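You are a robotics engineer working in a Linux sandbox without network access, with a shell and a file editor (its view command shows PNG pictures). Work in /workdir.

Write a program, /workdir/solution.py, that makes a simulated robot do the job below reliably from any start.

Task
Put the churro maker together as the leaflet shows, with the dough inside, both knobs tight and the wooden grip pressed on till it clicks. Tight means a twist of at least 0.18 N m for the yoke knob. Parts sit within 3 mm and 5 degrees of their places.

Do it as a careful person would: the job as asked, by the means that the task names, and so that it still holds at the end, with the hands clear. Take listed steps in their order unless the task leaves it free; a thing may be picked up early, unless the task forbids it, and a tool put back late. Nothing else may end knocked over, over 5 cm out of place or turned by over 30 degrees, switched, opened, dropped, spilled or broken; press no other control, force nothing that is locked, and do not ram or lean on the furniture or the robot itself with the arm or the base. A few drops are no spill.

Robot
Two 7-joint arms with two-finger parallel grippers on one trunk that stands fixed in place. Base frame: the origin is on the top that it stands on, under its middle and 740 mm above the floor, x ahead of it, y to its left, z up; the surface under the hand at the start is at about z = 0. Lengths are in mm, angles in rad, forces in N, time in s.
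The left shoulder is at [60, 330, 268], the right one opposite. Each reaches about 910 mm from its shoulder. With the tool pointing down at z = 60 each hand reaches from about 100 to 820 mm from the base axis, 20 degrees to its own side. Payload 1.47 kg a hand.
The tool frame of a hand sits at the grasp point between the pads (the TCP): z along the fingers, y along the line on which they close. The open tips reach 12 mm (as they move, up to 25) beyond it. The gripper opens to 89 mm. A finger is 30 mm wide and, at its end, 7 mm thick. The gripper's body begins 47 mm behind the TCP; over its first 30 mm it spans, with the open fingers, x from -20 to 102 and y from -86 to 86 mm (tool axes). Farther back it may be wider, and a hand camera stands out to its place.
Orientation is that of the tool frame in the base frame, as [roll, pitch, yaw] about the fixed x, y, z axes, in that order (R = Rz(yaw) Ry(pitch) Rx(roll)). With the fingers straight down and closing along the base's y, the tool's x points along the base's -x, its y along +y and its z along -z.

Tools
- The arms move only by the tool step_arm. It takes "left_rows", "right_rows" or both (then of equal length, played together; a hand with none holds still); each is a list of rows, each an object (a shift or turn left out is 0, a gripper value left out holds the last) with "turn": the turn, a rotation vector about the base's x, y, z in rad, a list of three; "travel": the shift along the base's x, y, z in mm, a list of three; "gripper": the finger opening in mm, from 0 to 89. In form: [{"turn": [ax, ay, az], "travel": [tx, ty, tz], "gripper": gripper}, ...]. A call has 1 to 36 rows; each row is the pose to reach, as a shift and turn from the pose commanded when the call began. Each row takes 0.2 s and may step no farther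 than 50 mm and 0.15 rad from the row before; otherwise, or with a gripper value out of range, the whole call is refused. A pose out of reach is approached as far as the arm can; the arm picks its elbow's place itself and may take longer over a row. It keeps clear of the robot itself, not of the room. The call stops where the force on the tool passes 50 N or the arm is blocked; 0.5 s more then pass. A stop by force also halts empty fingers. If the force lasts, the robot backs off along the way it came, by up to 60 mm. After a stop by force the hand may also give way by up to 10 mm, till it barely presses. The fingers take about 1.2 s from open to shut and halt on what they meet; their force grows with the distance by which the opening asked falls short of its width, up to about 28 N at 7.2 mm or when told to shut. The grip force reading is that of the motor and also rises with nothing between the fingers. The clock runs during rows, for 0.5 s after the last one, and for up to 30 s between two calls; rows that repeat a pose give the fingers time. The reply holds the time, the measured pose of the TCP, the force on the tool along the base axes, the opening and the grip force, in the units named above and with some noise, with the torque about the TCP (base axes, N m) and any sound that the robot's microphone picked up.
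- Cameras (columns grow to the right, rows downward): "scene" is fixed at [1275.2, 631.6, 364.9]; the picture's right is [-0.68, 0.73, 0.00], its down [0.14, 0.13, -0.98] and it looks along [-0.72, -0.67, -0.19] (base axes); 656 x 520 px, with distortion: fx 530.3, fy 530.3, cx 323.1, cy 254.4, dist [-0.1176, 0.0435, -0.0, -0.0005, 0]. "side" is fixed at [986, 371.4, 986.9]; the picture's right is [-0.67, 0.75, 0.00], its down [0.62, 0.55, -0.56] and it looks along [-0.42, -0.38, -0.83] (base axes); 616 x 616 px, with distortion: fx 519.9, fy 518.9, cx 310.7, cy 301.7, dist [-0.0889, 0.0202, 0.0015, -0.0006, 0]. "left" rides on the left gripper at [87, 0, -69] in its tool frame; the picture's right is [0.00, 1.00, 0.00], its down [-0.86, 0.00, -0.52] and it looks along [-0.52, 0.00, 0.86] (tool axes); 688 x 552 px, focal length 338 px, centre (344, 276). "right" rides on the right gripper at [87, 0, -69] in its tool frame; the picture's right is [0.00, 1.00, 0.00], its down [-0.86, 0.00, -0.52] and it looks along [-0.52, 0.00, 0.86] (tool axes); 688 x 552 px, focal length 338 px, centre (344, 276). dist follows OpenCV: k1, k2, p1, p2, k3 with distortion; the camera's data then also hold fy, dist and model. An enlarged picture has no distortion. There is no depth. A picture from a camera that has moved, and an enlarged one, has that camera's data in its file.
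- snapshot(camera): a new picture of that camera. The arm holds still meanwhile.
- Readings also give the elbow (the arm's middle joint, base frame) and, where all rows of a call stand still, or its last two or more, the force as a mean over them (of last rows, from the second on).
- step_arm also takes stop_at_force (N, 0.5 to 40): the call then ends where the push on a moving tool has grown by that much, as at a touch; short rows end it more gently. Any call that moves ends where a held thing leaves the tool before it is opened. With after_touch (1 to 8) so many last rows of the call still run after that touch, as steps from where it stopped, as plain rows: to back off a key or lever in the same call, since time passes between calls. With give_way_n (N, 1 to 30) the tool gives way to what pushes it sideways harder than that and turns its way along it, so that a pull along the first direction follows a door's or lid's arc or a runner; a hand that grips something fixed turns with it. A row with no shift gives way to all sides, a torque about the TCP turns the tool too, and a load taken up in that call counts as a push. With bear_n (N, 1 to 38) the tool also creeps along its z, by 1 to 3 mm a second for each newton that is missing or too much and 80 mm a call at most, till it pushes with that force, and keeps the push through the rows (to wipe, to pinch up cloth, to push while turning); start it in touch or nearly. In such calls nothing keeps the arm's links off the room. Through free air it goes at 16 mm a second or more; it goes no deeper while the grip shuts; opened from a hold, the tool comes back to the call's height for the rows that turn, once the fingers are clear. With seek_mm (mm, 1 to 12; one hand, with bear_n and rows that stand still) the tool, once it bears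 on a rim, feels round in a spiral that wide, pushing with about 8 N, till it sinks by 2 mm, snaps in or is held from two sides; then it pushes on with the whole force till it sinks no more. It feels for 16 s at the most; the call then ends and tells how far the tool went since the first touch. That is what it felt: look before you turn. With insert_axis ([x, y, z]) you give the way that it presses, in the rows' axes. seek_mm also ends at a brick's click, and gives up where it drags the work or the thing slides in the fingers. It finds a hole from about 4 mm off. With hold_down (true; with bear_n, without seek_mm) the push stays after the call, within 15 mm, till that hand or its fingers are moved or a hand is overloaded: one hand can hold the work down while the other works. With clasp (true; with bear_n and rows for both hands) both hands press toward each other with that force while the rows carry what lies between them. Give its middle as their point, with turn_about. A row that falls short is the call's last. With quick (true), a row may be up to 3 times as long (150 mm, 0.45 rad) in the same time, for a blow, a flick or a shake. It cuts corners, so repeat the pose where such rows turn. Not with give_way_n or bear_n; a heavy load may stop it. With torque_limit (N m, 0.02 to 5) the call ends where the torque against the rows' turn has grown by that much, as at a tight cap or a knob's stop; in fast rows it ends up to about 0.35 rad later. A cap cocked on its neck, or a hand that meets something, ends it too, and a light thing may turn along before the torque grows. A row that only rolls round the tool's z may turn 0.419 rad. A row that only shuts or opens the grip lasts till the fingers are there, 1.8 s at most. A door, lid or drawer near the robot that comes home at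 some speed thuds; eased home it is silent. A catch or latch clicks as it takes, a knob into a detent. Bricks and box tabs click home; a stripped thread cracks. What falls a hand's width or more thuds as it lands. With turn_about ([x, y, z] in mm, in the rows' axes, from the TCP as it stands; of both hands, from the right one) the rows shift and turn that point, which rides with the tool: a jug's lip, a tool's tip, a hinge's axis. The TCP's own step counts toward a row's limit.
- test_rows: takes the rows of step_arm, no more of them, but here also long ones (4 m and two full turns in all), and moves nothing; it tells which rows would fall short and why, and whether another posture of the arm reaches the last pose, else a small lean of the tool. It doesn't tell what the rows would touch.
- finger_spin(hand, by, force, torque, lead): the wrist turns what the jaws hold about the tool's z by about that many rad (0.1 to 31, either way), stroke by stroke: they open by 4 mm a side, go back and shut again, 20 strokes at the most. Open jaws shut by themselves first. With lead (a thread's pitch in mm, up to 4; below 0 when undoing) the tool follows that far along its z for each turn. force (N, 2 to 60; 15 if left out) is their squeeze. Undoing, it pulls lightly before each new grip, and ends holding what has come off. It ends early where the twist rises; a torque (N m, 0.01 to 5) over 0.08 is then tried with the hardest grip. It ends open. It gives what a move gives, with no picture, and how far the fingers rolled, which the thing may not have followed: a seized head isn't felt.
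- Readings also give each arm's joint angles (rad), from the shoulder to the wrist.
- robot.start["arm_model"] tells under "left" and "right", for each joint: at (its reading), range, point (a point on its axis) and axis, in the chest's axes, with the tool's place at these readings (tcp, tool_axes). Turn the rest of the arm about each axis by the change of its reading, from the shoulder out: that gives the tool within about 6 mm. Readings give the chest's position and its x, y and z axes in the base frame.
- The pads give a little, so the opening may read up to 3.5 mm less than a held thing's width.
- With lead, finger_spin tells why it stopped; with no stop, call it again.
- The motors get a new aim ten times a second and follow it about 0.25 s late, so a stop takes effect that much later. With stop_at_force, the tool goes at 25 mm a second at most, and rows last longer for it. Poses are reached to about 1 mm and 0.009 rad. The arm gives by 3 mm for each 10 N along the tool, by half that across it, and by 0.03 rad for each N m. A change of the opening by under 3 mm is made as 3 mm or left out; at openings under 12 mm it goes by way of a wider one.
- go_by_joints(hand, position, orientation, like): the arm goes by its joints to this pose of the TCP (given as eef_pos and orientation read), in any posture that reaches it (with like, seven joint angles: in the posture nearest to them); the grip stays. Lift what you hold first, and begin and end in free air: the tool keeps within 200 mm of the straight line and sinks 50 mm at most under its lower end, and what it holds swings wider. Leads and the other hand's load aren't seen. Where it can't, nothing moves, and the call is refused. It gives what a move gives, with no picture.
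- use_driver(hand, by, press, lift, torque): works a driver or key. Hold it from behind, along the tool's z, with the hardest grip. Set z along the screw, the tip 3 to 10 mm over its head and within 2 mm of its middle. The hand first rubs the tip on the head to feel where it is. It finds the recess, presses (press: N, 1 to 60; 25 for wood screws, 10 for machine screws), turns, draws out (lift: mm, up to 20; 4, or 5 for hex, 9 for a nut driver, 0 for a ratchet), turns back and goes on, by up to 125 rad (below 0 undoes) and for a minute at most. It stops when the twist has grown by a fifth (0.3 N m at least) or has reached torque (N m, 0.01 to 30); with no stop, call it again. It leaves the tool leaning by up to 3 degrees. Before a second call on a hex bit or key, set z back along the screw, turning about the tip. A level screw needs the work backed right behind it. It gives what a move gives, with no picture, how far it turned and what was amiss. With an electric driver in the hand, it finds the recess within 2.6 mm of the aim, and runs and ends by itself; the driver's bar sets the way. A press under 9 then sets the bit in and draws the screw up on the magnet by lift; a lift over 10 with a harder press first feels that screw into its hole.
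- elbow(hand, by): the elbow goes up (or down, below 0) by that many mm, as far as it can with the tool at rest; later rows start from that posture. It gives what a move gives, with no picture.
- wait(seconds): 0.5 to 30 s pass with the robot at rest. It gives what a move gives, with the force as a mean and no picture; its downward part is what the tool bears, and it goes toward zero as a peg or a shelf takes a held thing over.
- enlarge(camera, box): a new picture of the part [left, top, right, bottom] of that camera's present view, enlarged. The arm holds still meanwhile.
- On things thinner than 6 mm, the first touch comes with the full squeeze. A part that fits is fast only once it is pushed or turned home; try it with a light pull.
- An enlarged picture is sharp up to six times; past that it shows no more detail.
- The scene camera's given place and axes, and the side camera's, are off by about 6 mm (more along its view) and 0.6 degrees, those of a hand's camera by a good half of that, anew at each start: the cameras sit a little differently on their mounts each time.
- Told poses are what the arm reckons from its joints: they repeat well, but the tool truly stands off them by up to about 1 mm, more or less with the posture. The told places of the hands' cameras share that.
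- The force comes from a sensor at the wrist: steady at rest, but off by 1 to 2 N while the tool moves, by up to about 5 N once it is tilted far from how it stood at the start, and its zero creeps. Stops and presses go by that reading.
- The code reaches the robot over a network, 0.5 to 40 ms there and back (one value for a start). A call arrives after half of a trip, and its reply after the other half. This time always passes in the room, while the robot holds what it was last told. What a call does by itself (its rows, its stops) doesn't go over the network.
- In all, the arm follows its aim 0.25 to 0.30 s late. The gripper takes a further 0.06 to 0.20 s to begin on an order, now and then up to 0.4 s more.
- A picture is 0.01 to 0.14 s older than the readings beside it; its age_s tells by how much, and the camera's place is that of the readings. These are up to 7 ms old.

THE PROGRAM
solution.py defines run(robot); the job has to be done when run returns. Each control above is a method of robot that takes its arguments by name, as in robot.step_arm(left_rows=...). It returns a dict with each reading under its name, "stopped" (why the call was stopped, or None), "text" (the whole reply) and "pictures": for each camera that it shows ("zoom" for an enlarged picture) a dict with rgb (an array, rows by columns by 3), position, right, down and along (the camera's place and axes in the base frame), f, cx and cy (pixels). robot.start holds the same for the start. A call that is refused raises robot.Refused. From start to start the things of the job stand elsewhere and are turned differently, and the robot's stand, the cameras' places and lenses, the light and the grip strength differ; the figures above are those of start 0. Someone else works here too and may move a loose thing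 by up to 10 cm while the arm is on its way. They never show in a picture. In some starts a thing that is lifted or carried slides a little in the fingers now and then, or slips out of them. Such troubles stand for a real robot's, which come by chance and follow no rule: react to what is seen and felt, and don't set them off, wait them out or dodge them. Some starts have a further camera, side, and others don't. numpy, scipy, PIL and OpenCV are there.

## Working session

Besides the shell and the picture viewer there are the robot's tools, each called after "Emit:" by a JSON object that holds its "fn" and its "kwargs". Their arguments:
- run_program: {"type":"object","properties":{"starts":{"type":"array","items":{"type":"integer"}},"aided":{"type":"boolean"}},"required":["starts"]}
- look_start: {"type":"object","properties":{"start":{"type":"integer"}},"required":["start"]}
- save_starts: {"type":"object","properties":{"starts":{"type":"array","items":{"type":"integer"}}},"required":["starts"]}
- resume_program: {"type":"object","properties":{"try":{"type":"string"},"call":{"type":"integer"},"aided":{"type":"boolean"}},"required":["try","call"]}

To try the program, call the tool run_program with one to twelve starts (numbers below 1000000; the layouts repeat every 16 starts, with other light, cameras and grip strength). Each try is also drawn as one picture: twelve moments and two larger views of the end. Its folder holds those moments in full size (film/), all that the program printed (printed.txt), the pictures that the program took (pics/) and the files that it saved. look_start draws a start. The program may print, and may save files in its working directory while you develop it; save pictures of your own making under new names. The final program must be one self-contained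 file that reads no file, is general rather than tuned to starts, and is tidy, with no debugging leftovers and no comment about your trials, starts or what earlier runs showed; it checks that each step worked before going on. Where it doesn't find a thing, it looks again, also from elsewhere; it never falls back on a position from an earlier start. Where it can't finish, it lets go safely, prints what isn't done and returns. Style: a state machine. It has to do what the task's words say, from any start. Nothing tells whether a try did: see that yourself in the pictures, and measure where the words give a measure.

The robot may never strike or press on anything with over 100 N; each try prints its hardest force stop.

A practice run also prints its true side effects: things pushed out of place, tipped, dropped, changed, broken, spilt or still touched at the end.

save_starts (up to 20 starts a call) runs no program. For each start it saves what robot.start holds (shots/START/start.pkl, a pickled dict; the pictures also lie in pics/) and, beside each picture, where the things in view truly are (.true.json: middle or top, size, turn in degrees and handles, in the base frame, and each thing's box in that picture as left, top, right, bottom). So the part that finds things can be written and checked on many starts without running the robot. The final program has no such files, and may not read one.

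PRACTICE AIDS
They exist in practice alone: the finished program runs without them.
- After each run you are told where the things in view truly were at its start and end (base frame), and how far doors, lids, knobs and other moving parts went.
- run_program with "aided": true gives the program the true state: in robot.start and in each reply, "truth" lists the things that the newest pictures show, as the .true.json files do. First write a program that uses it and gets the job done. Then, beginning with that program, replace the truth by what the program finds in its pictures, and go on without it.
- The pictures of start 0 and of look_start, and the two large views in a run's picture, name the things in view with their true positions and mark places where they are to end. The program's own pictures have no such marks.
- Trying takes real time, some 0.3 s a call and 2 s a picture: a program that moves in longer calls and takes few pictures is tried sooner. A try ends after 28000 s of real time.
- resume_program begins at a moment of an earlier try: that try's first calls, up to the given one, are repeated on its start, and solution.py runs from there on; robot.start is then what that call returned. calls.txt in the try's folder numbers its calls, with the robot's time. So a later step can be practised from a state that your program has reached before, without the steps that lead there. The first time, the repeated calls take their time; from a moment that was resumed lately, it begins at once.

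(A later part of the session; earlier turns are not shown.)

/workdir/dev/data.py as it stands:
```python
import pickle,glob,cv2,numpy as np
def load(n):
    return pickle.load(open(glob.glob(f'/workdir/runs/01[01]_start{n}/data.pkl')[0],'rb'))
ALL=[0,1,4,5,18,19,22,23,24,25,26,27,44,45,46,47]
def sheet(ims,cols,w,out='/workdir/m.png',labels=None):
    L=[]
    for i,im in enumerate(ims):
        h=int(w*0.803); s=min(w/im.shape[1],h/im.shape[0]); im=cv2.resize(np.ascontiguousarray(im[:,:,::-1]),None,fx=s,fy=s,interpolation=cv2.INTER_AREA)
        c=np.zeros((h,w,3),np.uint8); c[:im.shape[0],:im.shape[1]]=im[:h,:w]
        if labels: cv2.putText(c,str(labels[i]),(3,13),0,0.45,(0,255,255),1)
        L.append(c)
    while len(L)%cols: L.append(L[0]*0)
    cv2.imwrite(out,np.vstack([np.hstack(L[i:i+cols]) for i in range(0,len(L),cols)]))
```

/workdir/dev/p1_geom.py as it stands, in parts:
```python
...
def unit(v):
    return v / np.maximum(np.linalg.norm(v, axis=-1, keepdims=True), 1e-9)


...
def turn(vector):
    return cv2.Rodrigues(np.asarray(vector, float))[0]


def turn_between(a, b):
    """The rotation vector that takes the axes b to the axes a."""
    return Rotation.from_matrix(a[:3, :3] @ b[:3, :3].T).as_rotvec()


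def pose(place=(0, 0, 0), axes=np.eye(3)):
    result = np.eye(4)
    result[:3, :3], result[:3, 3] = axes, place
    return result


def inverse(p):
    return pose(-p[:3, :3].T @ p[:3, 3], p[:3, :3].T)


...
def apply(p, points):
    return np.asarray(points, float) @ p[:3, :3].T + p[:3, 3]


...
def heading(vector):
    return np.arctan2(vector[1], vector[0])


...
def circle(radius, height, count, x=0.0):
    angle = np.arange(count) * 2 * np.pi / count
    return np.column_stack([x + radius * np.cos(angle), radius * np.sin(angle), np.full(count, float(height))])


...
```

View /workdir/m.png

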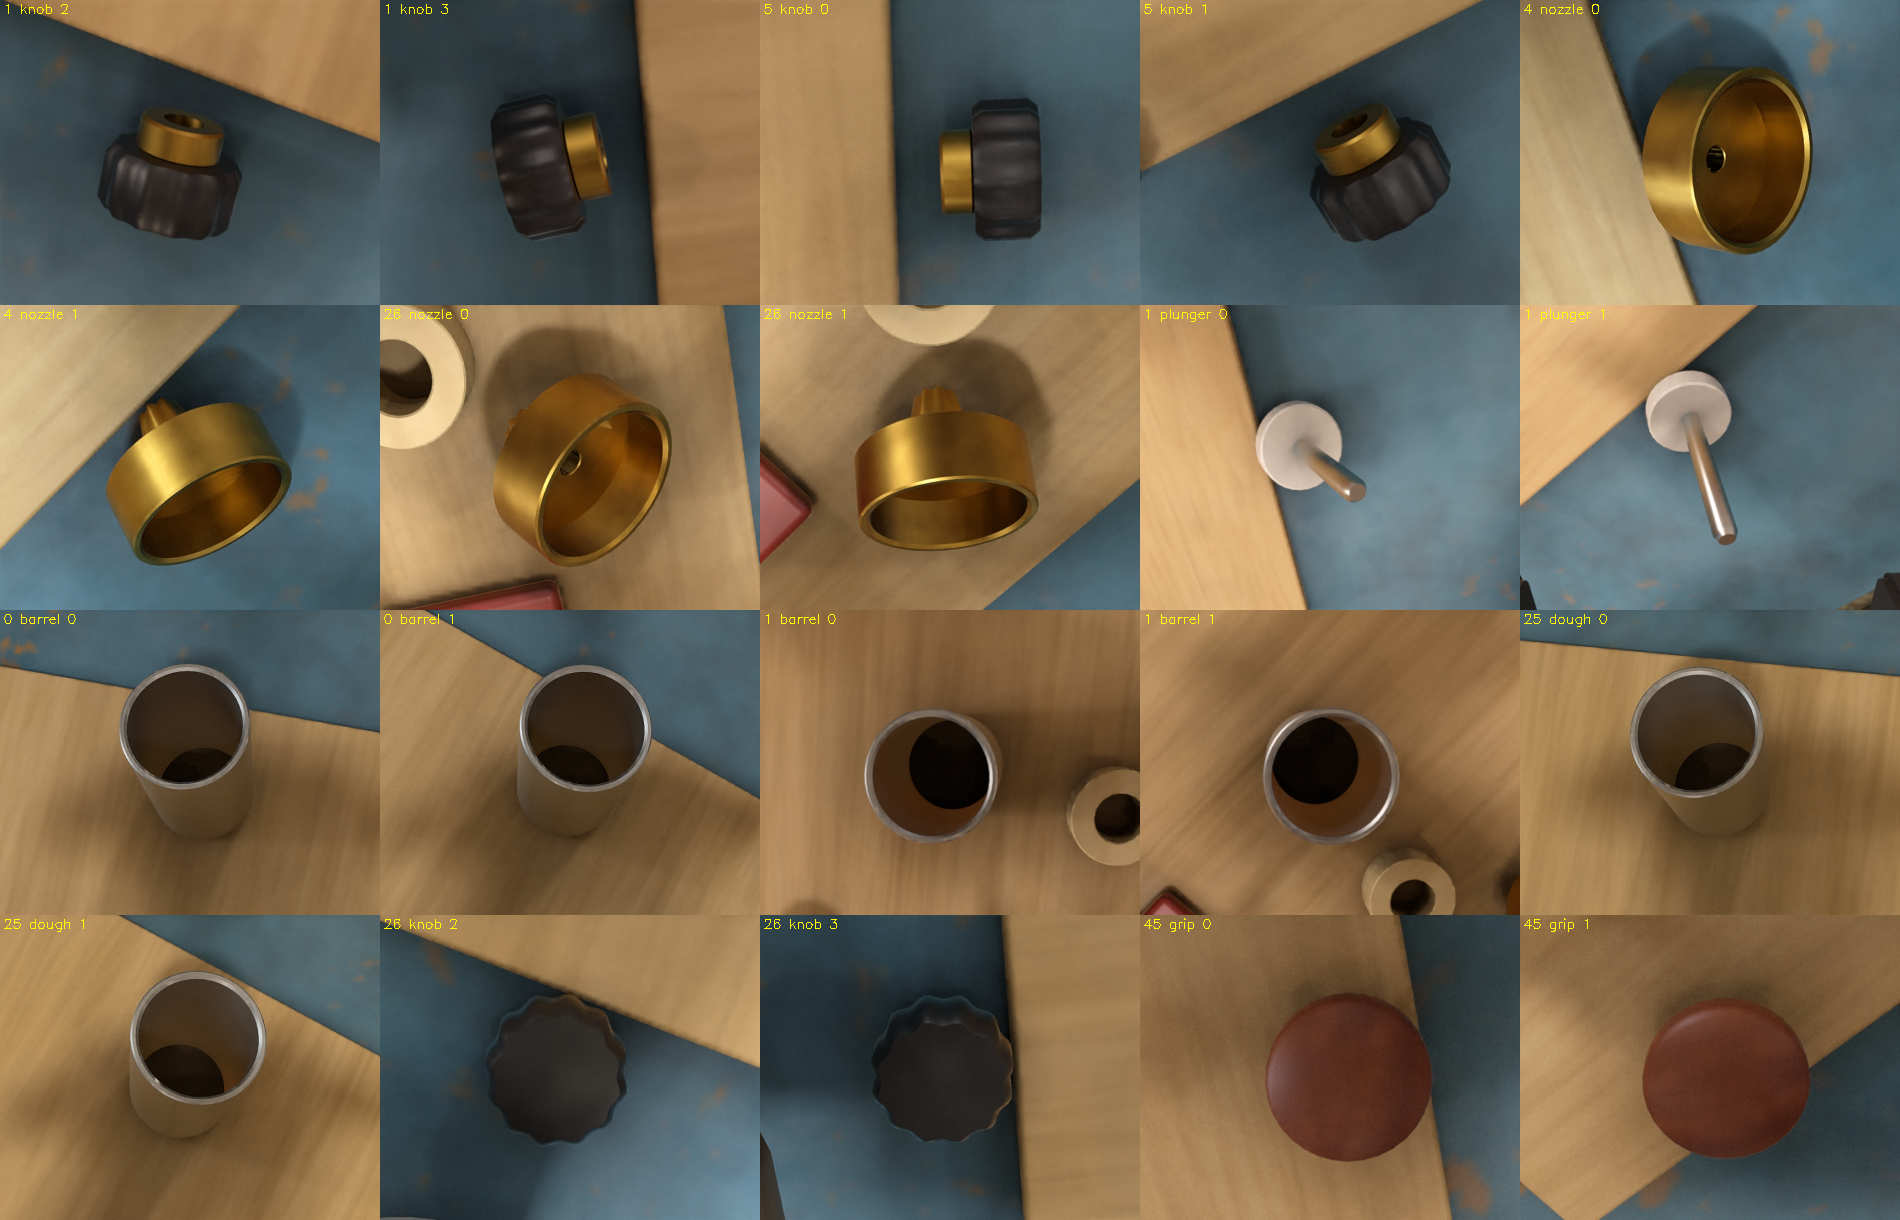

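```bash
cd /workdir/dev; cat > p2_shapes.py <<'E'


# ---------------------------------------------------------------- shapes

@dataclass(eq=False)
class Block:
    """A convex solid: its corners for drawing, and the round-cornered box about it for distances."""
    colour: str
    corners: np.ndarray
    middle: np.ndarray
    half: np.ndarray
    rounding: float

    def distance(self, points):
        q = np.abs(points - self.middle) - self.half
        x, y, z = q[..., 0], q[..., 1], q[..., 2]
        side = np.hypot(np.maximum(x, 0), np.maximum(y, 0)) + np.minimum(np.maximum(x, y), 0) - self.rounding
        return np.hypot(np.maximum(side, 0), np.maximum(z, 0)) + np.minimum(np.maximum(side, z), 0)


@dataclass(eq=False)
class Rim:
    """A closed edge on a face that looks up (1) or down (-1); one in a bore shows only through its mouth."""
    loop: np.ndarray
    facing: int = 1
    mouth: np.ndarray = None


@dataclass(eq=False)
class Shape:
    blocks: list
    rims: list = ()

    def __post_init__(self):
        self.corners = np.vstack([block.corners for block in self.blocks])
        low, high = self.corners.min(0), self.corners.max(0)
        self.middle, self.height = (low + high) / 2, high[2]
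        self.radius = np.linalg.norm(self.corners - self.middle, axis=1).max()

    def distance(self, points):
        return np.min([block.distance(points) for block in self.blocks], axis=0)


def lathe(colour, *profile, x=0.0):
    """A turned solid from (radius, height) pairs."""
    radii, heights = np.array(profile, float).T
    corners = np.vstack([circle(r, h, 48 if r > 8 else 20, x) for r, h in profile])
    middle = np.array([x, 0, (heights.min() + heights.max()) / 2])
    return Block(colour, corners, middle, np.array([0, 0, np.ptp(heights) / 2]), radii.max())


def box(colour, xs, ys, zs):
    corners = np.array(list(product(xs, ys, zs)), float)
    return Block(colour, corners, corners.mean(0), np.ptp(corners, axis=0) / 2, 0.0)


def round_rim(radius, height, facing=1, x=0.0, mouth=None):
    return Rim(circle(radius, height, 48, x), facing, None if mouth is None else circle(*mouth, 48, x))


def square_rim(x, y, height, facing=1):
    return Rim(np.array([[x, y, height], [-x, y, height], [-x, -y, height], [x, -y, height]], float), facing)


STUDS = (55.0, -55.0)
STUD_TOP = 171.0
THREAD_PITCH = 1.25

FRAME = Shape(
    [box("red", (-85, 85), (-60, 60), (1, 10.5)), box("red", (-70, 70), (-35, 35), (48, 55.7))]
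    + [lathe("steel", (7, 12), (7, 145), x=x) for x in STUDS]
    + [lathe("steel", (3.8, 145), (3.8, 169.8), (2.9, STUD_TOP), x=x) for x in STUDS],
    [round_rim(11, 56)] + [round_rim(r, h, x=x) for x in STUDS for r, h in ((7, 145), (2.9, STUD_TOP))])
BOARD = Shape([box("wood", (-400, 400), (-165, 165), (0, 12))], [square_rim(400, 165, 12)])
RING = Shape([lathe("wood", (23, 0), (23, 26))], [round_rim(23, 26), round_rim(11.5, 26)])
NOZZLE = Shape(
    [lathe("brass", (28.3, 22), (29, 22.7), (29, 43), (28, 44)), lathe("brass", (6.5, 0), (10, 12), (10, 22))],
    [round_rim(25.5, 43), round_rim(4.5, 26.5, mouth=(25.5, 43))])
BARREL = Shape(
    [lathe("steel", (25, 0.5), (25, 84.5))],
    [round_rim(25, 84.5), round_rim(22.2, 84.5), round_rim(22.2, 0, mouth=(22.2, 84.5)),
     round_rim(25, 0.5, -1), round_rim(22.2, 0.5, -1)])
DOUGH = Shape([lathe("cream", (16.5, 0), (19.5, 3), (19.5, 55), (16.5, 58))],
              [round_rim(16.5, 58), round_rim(16.5, 0, -1)])
PLUNGER = Shape(
    [lathe("white", (20, 0), (21.5, 1.5), (21.5, 11), (20.5, 12)), lathe("steel", (5, 12), (5, 88), (3.5, 90))],
    [round_rim(3.5, 90)])
YOKE = Shape(
    [box("red", (-70, 70), (-15, 15), (0.3, 11.7))],
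    [round_rim(r, 12, x=x) for r, x in ((5, STUDS[0]), (6.2, 0), (5, STUDS[1]))])
KNOB = Shape([lathe("black", (13, 7), (14.1, 8), (14.1, 19.5), (12.7, 21)), lathe("brass", (8.5, 0), (9, 0.5), (9, 7))])
GRIP = Shape([lathe("brown", (13, 14), (21, 17), (23, 20), (23, 26), (21, 29), (11, 33)),
              lathe("brown", (13, 0), (13, 14))])


def finger_reach(opening):
    """How far the finger tips stand beyond the TCP."""
    return float(np.interp(opening, (0, 30, 45, 58, 75, 89), (25, 24.7, 23.6, 21.8, 17.6, 12)))


@lru_cache(maxsize=None)
def gripper_shape(opening):
    """The fingers with their links, then body, back box, camera and wrist, in the tool frame."""
    tip, inner = finger_reach(opening), opening / 2
    blocks = []
    for side in (-1, 1):
        spans = ((15, 0, 7, 12, 0), (15, 0, 15, 40, 11), (15, -3, 19, 52, 38), (15, -10, 30, 66, 48),
                 (8, 15, 38, 70, 52), (8, 28, 47, 88, 60))
        blocks += [box("black", (-x, x), (side * (inner + y0), side * (inner + y1)), (tip - z0, tip - z1))
                   for x, y0, y1, z0, z1 in spans]
    blocks += [box("white", (-29, 29), (-54, 54), (-80, -47)), box("white", (-39, 39), (-54, 54), (-155, -80)),
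               box("black", (-61, -35), (-18, 18), (-124, -83)), box("black", (68, 103), (-15, 15), (-102, -62)),
               box("black", (39, 72), (-7, 7), (-138, -92)), lathe("white", (56, -290), (56, -155))]
    return Shape(blocks)
E
cat > p3_vision.py <<'E'


# ---------------------------------------------------------------- seeing edges

class Lens:
    """What has been learnt of a hand's camera: how it sits off its told place, and its colour cast."""

    def __init__(self):
        self.offset = np.eye(4)
        self.wood = None


class View:
    """A hand camera's picture, with the place of the camera and of the fingers in it."""

    def __init__(self, picture, lens, tool, opening):
        self.rgb, self.lens, self.tool = picture["rgb"], lens, tool
        self.focal, self.centre = picture["f"], np.array([picture["cx"], picture["cy"]]) - 0.5
        axes = np.column_stack([picture["right"], picture["down"], picture["along"]])
        self.told = pose(picture["position"], Rotation.from_matrix(axes).as_matrix())
        self.size = np.array(self.rgb.shape[1::-1])
        self.fingers = Shape(gripper_shape(round(opening)).blocks[:12]), tool
        smooth = cv2.GaussianBlur(self.rgb.astype(np.float32), (0, 0), 0.8 if self.focal < 700 else 1.3)
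        self.log = np.log(smooth + 12)
        self.shade = self.log @ EDGE_CHANNELS.T

    @property
    def camera(self):
        return self.told @ self.lens.offset

    def project(self, points, camera=None):
        camera = self.camera if camera is None else camera
        local = (points - camera[:3, 3]) @ camera[:3, :3]
        return self.centre + self.focal * local[..., :2] / np.maximum(local[..., 2:], 5.0)

    def scale(self, points):
        """Pixels per mm at these points."""
        return self.focal / np.maximum((points - self.told[:3, 3]) @ self.told[:3, 2], 5.0)

    def on_level(self, pixels, height):
        """Where the sight lines through the pixels meet a level plane."""
        flat = (np.asarray(pixels, float) - self.centre) / self.focal
        rays = np.concatenate([flat, np.ones_like(flat[..., :1])], -1) @ self.camera[:3, :3].T
        eye = self.camera[:3, 3]
        return eye + rays * (height - eye[2]) / np.minimum(rays[..., 2:], -0.05)

    def shows(self, pixels, margin=3):
        lowest = min(self.size[1] - margin, self.centre[1] + 0.73 * self.focal)
        return np.all((pixels >= margin) & (pixels <= [self.size[0] - margin, lowest]), axis=-1)


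# Brightness counts less than hue, since shadows have edges too.
EDGE_CHANNELS = np.array([[1 / 3, 1 / 3, 1 / 3], [2.5, -2.5, 0], [1.0, 1.0, -2.0]], np.float32)
CLEAR_EDGE = 0.09


def sample(image, pixels):
    grid = pixels.reshape(len(pixels), -1, 2).astype(np.float32)
    values = cv2.remap(image, grid[..., 0], grid[..., 1], cv2.INTER_LINEAR, borderMode=cv2.BORDER_REPLICATE)
    return values.reshape(pixels.shape[:-1] + image.shape[2:])


def hull_of(pixels):
    return cv2.convexHull(pixels.astype(np.float32), returnPoints=False)[:, 0]


def inside(polygon, pixels, margin=0.0):
    """Which pixels lie within a convex polygon, by at least the margin."""
    sides = np.roll(polygon, -1, 0) - polygon
    normals = unit(sides[:, ::-1] * [1, -1])
    normals *= np.sign(np.sum(normals * (polygon - polygon.mean(0))))
    return (pixels @ normals.T - np.sum(normals * polygon, 1)).max(1) < -margin


def covered(view, points, pixels, shape, at, skip=None):
    """Which of the points the shape hides from the camera."""
    local = apply(inverse(at), points)
    nearer = local + 0.5 * unit(apply(inverse(at), view.camera[:3, 3]) - local)
    hidden = np.zeros(len(points), bool)
    for block in shape.blocks:
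        if block is not skip:
            gap = block.distance(local)
            behind = (block.distance(nearer) < gap) | (gap < -0.2)
            if behind.any():
                corners = view.project(apply(at, block.corners))
                hidden |= behind & inside(corners[hull_of(corners)], pixels, -1.5)
    return hidden


def outline(view, shape, at, spacing, others=()):
    """Points on the edges that the view should show of a shape, and the edges' normals in the picture."""
    eye = apply(inverse(at), view.camera[:3, 3])
    loops = [(block, block.corners[hull_of(view.project(apply(at, block.corners)))], None) for block in shape.blocks]
    for rim in shape.rims:
        if unit(eye - rim.loop.mean(0))[2] * rim.facing > 0.15:
            owner = min(shape.blocks, key=lambda block: block.distance(rim.loop[0]))
            loops.append((owner, rim.loop, rim.mouth))
    found_points, found_normals = [], []
    for owner, loop, mouth in loops:
        ends = apply(at, np.vstack([loop, loop[:1]]))
        sides = np.diff(ends, axis=0)
        run = np.concatenate([[0], np.cumsum(np.linalg.norm(sides, axis=1))])
        count = max(12, int(run[-1] / spacing))
        marks = (np.arange(count) + 0.5) * run[-1] / count
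        side = np.searchsorted(run, marks) - 1
        tangents = unit(sides[side])
        points = ends[side] + tangents * (marks - run[side])[:, None]
        pixels = view.project(points)
        along = view.project(points + 0.1 * tangents) - pixels
        seen = np.linalg.norm(along, axis=1) > 0.025 * view.scale(points)
        if mouth is not None:
            seen &= inside(view.project(apply(at, mouth)), pixels, 2)
        if len(shape.blocks) > 1:
            seen &= ~covered(view, points, pixels, shape, at, owner)
        found_points.append(points[seen])
        found_normals.append(unit(along[seen])[:, ::-1] * [1, -1])
    points, normals = np.vstack(found_points), np.vstack(found_normals)
    pixels = view.project(points)
    seen = view.shows(pixels)
    for other, other_at in others:
        if seen.any():
            seen[seen] = ~covered(view, points[seen], pixels[seen], other, other_at)
    return points[seen], normals[seen]


def find_edges(view, pixels, normals, reach):
    """How far along each normal the best edge within reach lies, in pixels, and how clear it is (0 to 1)."""
    step = max(0.5, reach / 14)
    span = max(2, int(round((1.0 if view.focal < 700 else 1.8) / step)))
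    count = int(np.ceil(reach / step)) + 1
    marks = np.arange(-count - span, count + span + 1) * step
    lines = pixels[:, None] + marks[:, None] * normals[:, None]
    across = normals[:, None, ::-1] * [1, -1] * max(1.0, step)
    profile = sum(sample(view.shade, lines + k * across) for k in (-1.5, 0, 1.5)) / 3
    jump = np.linalg.norm(profile[:, 2 * span:] - profile[:, :-2 * span], axis=2)
    before, here, after = jump[:, :-2], jump[:, 1:-1], jump[:, 2:]
    marks = marks[span + 1:-span - 1]
    clear = np.where((here >= before) & (here > after), here ** 2 / (here ** 2 + CLEAR_EDGE ** 2), 0)
    best = np.argmax(clear * np.sqrt(here) * np.exp(-1.5 * (marks / reach) ** 2), axis=1)
    rows = np.arange(len(pixels))
    a, b, c = before[rows, best], here[rows, best], after[rows, best]
    fine = np.clip((a - c) / np.minimum(2 * (a - 2 * b + c), -1e-6), -0.5, 0.5)
    return marks[best] + fine * step, clear[rows, best]


def nudged(at, change, about):
    """The pose shifted by change[:3] and turned by change[3:] about a point."""
    axes = turn(change[3:])
    return pose(about + change[:3] + axes @ (at[:3, 3] - about), axes @ at[:3, :3])


FREE = np.array([30, 30, 30, 0.5, 0.5, 0.5])
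LEVEL = np.array([30, 30, 1e-3, 1e-5, 1e-5, 0.5])


def fit(shape, at, views, freedom=LEVEL, reaches=(4, 2.5, 1.5, 0.8, 0.5), others=(), calibrate=False):
    """Moves a shape till its edges lie on those in the views; gives its pose and the share of edges found.

    Freedom is how far each shift and turn may be off. With calibrate, the camera's offset is found too.
    """
    lens = views[0].lens
    freedom = np.concatenate([freedom, [5, 5, 5, 0.01, 0.01, 0.01] if calibrate else []])
    spacing = shape.radius / 16
    moved, share = np.zeros(len(freedom)), 0.0
    for reach in reaches:
        about = apply(at, shape.middle)
        slopes, misses, weights, widths = [], [], [], []
        for view in views:
            points, normals = outline(view, shape, at, spacing, [view.fingers, *others])
            if len(points) < 8:
                continue
            scale = view.scale(points)
            window = max(reach * np.median(scale), 1.6)
            offsets, clear = find_edges(view, view.project(points), normals, window)
            local = apply(inverse(view.camera), points)
            push = np.column_stack([normals, -np.sum(normals * local[:, :2], 1) / local[:, 2]])
            way = push @ view.camera[:3, :3].T
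            slope = [way, np.cross(points - about, way)] + ([-push, -np.cross(local, push)] if calibrate else [])
            slopes.append(np.hstack(slope))
            misses.append(offsets / scale)
            weights.append(clear * np.minimum(scale / 3, 1) ** 2)
            widths.append(window / scale)
        if not slopes:
            return at, 0.0
        slope, miss, weight, width = map(np.concatenate, (slopes, misses, weights, widths))
        change, stiffness = np.zeros(len(freedom)), np.diag(freedom ** -2.0)
        for _ in range(5):
            trust = weight / (1 + ((miss - slope @ change) / (0.3 * width)) ** 2) ** 2 / (0.6 * width) ** 2
            change = np.linalg.solve(slope.T @ (trust[:, None] * slope) + stiffness,
                                     slope.T @ (trust * miss) - stiffness @ moved)
        moved += change
        at = nudged(at, change[:6], about)
        if calibrate:
            lens.offset = lens.offset @ pose(change[6:9], turn(change[9:]))
        share = np.sum(weight * (np.abs(miss - slope @ change) < 0.6 * width)) / np.sum(
            np.concatenate([np.minimum(window / w / 3, 1) ** 2 for window, w in zip([1] * len(widths), widths)]))
    return at, share
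E
python3 - <<'E'
s=open('p3_vision.py').read()
s=s.replace("slopes, misses, weights, widths = [], [], [], []","slopes, misses, clears, sharps, widths = [], [], [], [], []")
s=s.replace("            weights.append(clear * np.minimum(scale / 3, 1) ** 2)\n","            clears.append(clear)\n            sharps.append(np.minimum(scale / 3, 1))\n")
s=s.replace("slope, miss, weight, width = map(np.concatenate, (slopes, misses, weights, widths))","slope, miss, clear, sharp, width = map(np.concatenate, (slopes, misses, clears, sharps, widths))")
s=s.replace("trust = weight / (1 +","trust = clear * sharp / (1 +")
i=s.index("        share = np.sum(weight"); j=s.index("    return at, share")
s=s[:i]+"        share = np.average(clear * (np.abs(miss - slope @ change) < 0.6 * width), weights=sharp)\n"+s[j:]
open('p3_vision.py','w').write(s)
E
cat > lib.py <<'E'
import os,glob
for f in sorted(glob.glob('/workdir/dev/p[1-9]_*.py')):
    exec(compile(open(f).read(),f,'exec'))
from data import load,ALL,sheet
def draw(view,items,others=(),im=None):
    im=view.rgb.copy() if im is None else im
    for shape,at in items:
        P,N=outline(view,shape,at,shape.radius/25,[view.fingers,*others])
        for u in view.project(P): cv2.circle(im,(int(u[0]*16),int(u[1]*16)),18,(0,255,0),-1,cv2.LINE_AA,4)
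    return im
def views_of(d,lenses):
    return [(s['tag'],s['hand'],View(s['pic'],lenses[s['hand']],s['tool'],s['width'] or 89),s) for s in d['shots']]
E
cat > t_cal.py <<'E'
from lib import *
import time
ims=[]
np.set_printoptions(precision=2,suppress=True,linewidth=150)
for n in ALL:
    d=load(n); L={'left':Lens(),'right':Lens()}; V=views_of(d,L)
    F=np.array([t['centre'] for t in d['truth'] if 'frame' in t['name']][0])
    for h in L:
        vs=[v for t,hh,v,s in V if hh==h and t.startswith('cal')]
        t0=time.time()
        at,q=fit(FRAME,pose([F[0]+2,F[1]-2,12]),vs,LEVEL,(9,9,6,4,2.5,1.5,1,0.7),calibrate=True)
        print(n,h,'err',at[:2,3]-F[:2],'yaw %.2f'%np.degrees(heading(at[:,0])),'q %.2f'%q,'off',L[h].offset[:3,3],np.degrees(turn_between(L[h].offset,np.eye(4))),'%.1fs'%(time.time()-t0))
        if n==0 and h=='right': ims+=[draw(v,[(FRAME,at)]) for v in vs]
sheet(ims,3,660)
E
python3 t_cal.py
```

```text
0 left err [-0.08  0.18] yaw 0.06 q 0.47 off [-0.43  0.8  -0.28] [ 0.7  -0.22 -0.15] 0.2s
0 right err [0.86 0.66] yaw -0.15 q 0.49 off [-2.45  4.23  1.34] [0.88 0.07 0.12] 0.2s
1 left err [-0.28 -0.09] yaw -0.10 q 0.41 off [-1.39  0.75 -1.99] [0.68 0.1  0.07] 0.2s
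1 right err [-0.25  0.24] yaw 0.15 q 0.43 off [1.76 0.93 2.81] [0.88 0.29 0.16] 0.2s
4 left err [0.44 0.83] yaw 0.12 q 0.46 off [-1.6   1.27 -2.48] [ 0.33 -0.06  0.02] 0.2s
4 right err [0.66 1.17] yaw -0.03 q 0.41 off [ 0.91  1.82 -1.46] [0.57 0.21 0.1 ] 0.2s
5 left err [ 0.14 -0.21] yaw 0.01 q 0.40 off [1.41 5.12 2.49] [0.75 0.14 0.05] 0.2s
5 right err [ 0.8  -1.08] yaw -0.21 q 0.21 off [-1.05 -1.81 -0.53] [ 0.37 -0.66 -0.37] 0.2s
18 left err [1.76 1.2 ] yaw 0.07 q 0.38 off [-3.04 -1.35  1.53] [-0.1  -0.02  0.05] 0.2s
18 right err [-0.53  0.67] yaw 0.24 q 0.45 off [-0.51  1.03  1.29] [ 0.22 -0.08 -0.03] 0.2s
19 left err [-0.11  0.38] yaw 0.10 q 0.46 off [ 3.45  3.47 -5.94] [ 0.64 -0.03 -0.09] 0.2s
19 right err [ 0.93 -0.55] yaw -0.20 q 0.43 off [-1.13  3.15  4.62] [ 0.82 -0.04 -0.02] 0.2s
22 left err [0.38 0.51] yaw -0.05 q 0.34 off [-2.17  1.13 -2.05] [0.63 0.11 0.1 ] 0.2s
22 right err [-0.79  0.51] yaw 0.04 q 0.44 off [ 2.01 -0.06  5.66] [ 0.72 -0.13 -0.14] 0.2s
23 left err [0.85 0.19] yaw 0.14 q 0.45 off [2.83 1.74 5.96] [ 0.51 -0.22 -0.14] 0.2s
23 right err [ 0.65 -0.83] yaw -0.61 q 0.39 off [ 1.82 -0.85  2.1 ] [ 0.98 -0.03  0.  ] 0.3s
24 left err [0.22 0.29] yaw 0.37 q 0.45 off [-0.03 -0.99  4.28] [0.33 0.12 0.05] 0.2s
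24 right err [-0.67  0.11] yaw 0.11 q 0.33 off [-2.74 -1.08  3.6 ] [ 0.03 -0.11  0.02] 0.2s
25 left err [1.94 0.28] yaw -0.09 q 0.43 off [-0.41  1.6   0.97] [-0.36 -0.02  0.  ] 0.2s
25 right err [0.02 1.07] yaw -0.17 q 0.45 off [-0.19  1.65  5.61] [ 0.68 -0.07 -0.01] 0.2s
26 left err [-0.17  0.7 ] yaw 0.06 q 0.38 off [-0.06 -0.93  6.09] [0.5  0.06 0.05] 0.2s
26 right err [-0.18  1.4 ] yaw -0.12 q 0.39 off [1.5  1.5  2.31] [0.42 0.18 0.1 ] 0.2s
27 left err [0.23 0.31] yaw 0.05 q 0.44 off [0.38 1.3  6.21] [0.75 0.13 0.09] 0.2s
27 right err [-0.09  0.33] yaw 0.18 q 0.44 off [-2.06  5.21  0.92] [0.54 0.09 0.11] 0.2s
44 left err [0.06 0.36] yaw 0.33 q 0.48 off [-0.45  1.19 -2.33] [0.65 0.22 0.14] 0.2s
44 right err [ 0.63 -0.27] yaw 0.25 q 0.41 off [1.95 5.49 4.83] [ 0.77 -0.02 -0.1 ] 0.2s
45 left err [ 1.45 -0.13] yaw 0.85 q 0.42 off [ 1.23  3.71 -0.43] [ 0.26 -0.09 -0.09] 0.2s
45 right err [-0.87  0.2 ] yaw 0.10 q 0.44 off [-3.52  0.89  1.3 ] [ 0.6  -0.17 -0.1 ] 0.2s
46 left err [-0.47  0.2 ] yaw 0.13 q 0.43 off [-2.16  4.3   2.77] [ 0.55 -0.12 -0.03] 0.2s
46 right err [-0.26  0.1 ] yaw 0.21 q 0.41 off [0.75 2.93 9.  ] [0.9 0.4 0.2] 0.2s
47 left err [-0.09  0.67] yaw -0.13 q 0.43 off [ 1.78  4.33 -2.08] [ 0.72  0.02 -0.05] 0.2s
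47 right err [0.32 0.38] yaw -0.35 q 0.37 off [-3.02  1.15  0.2 ] [0.62 0.11 0.1 ] 0.2s
```

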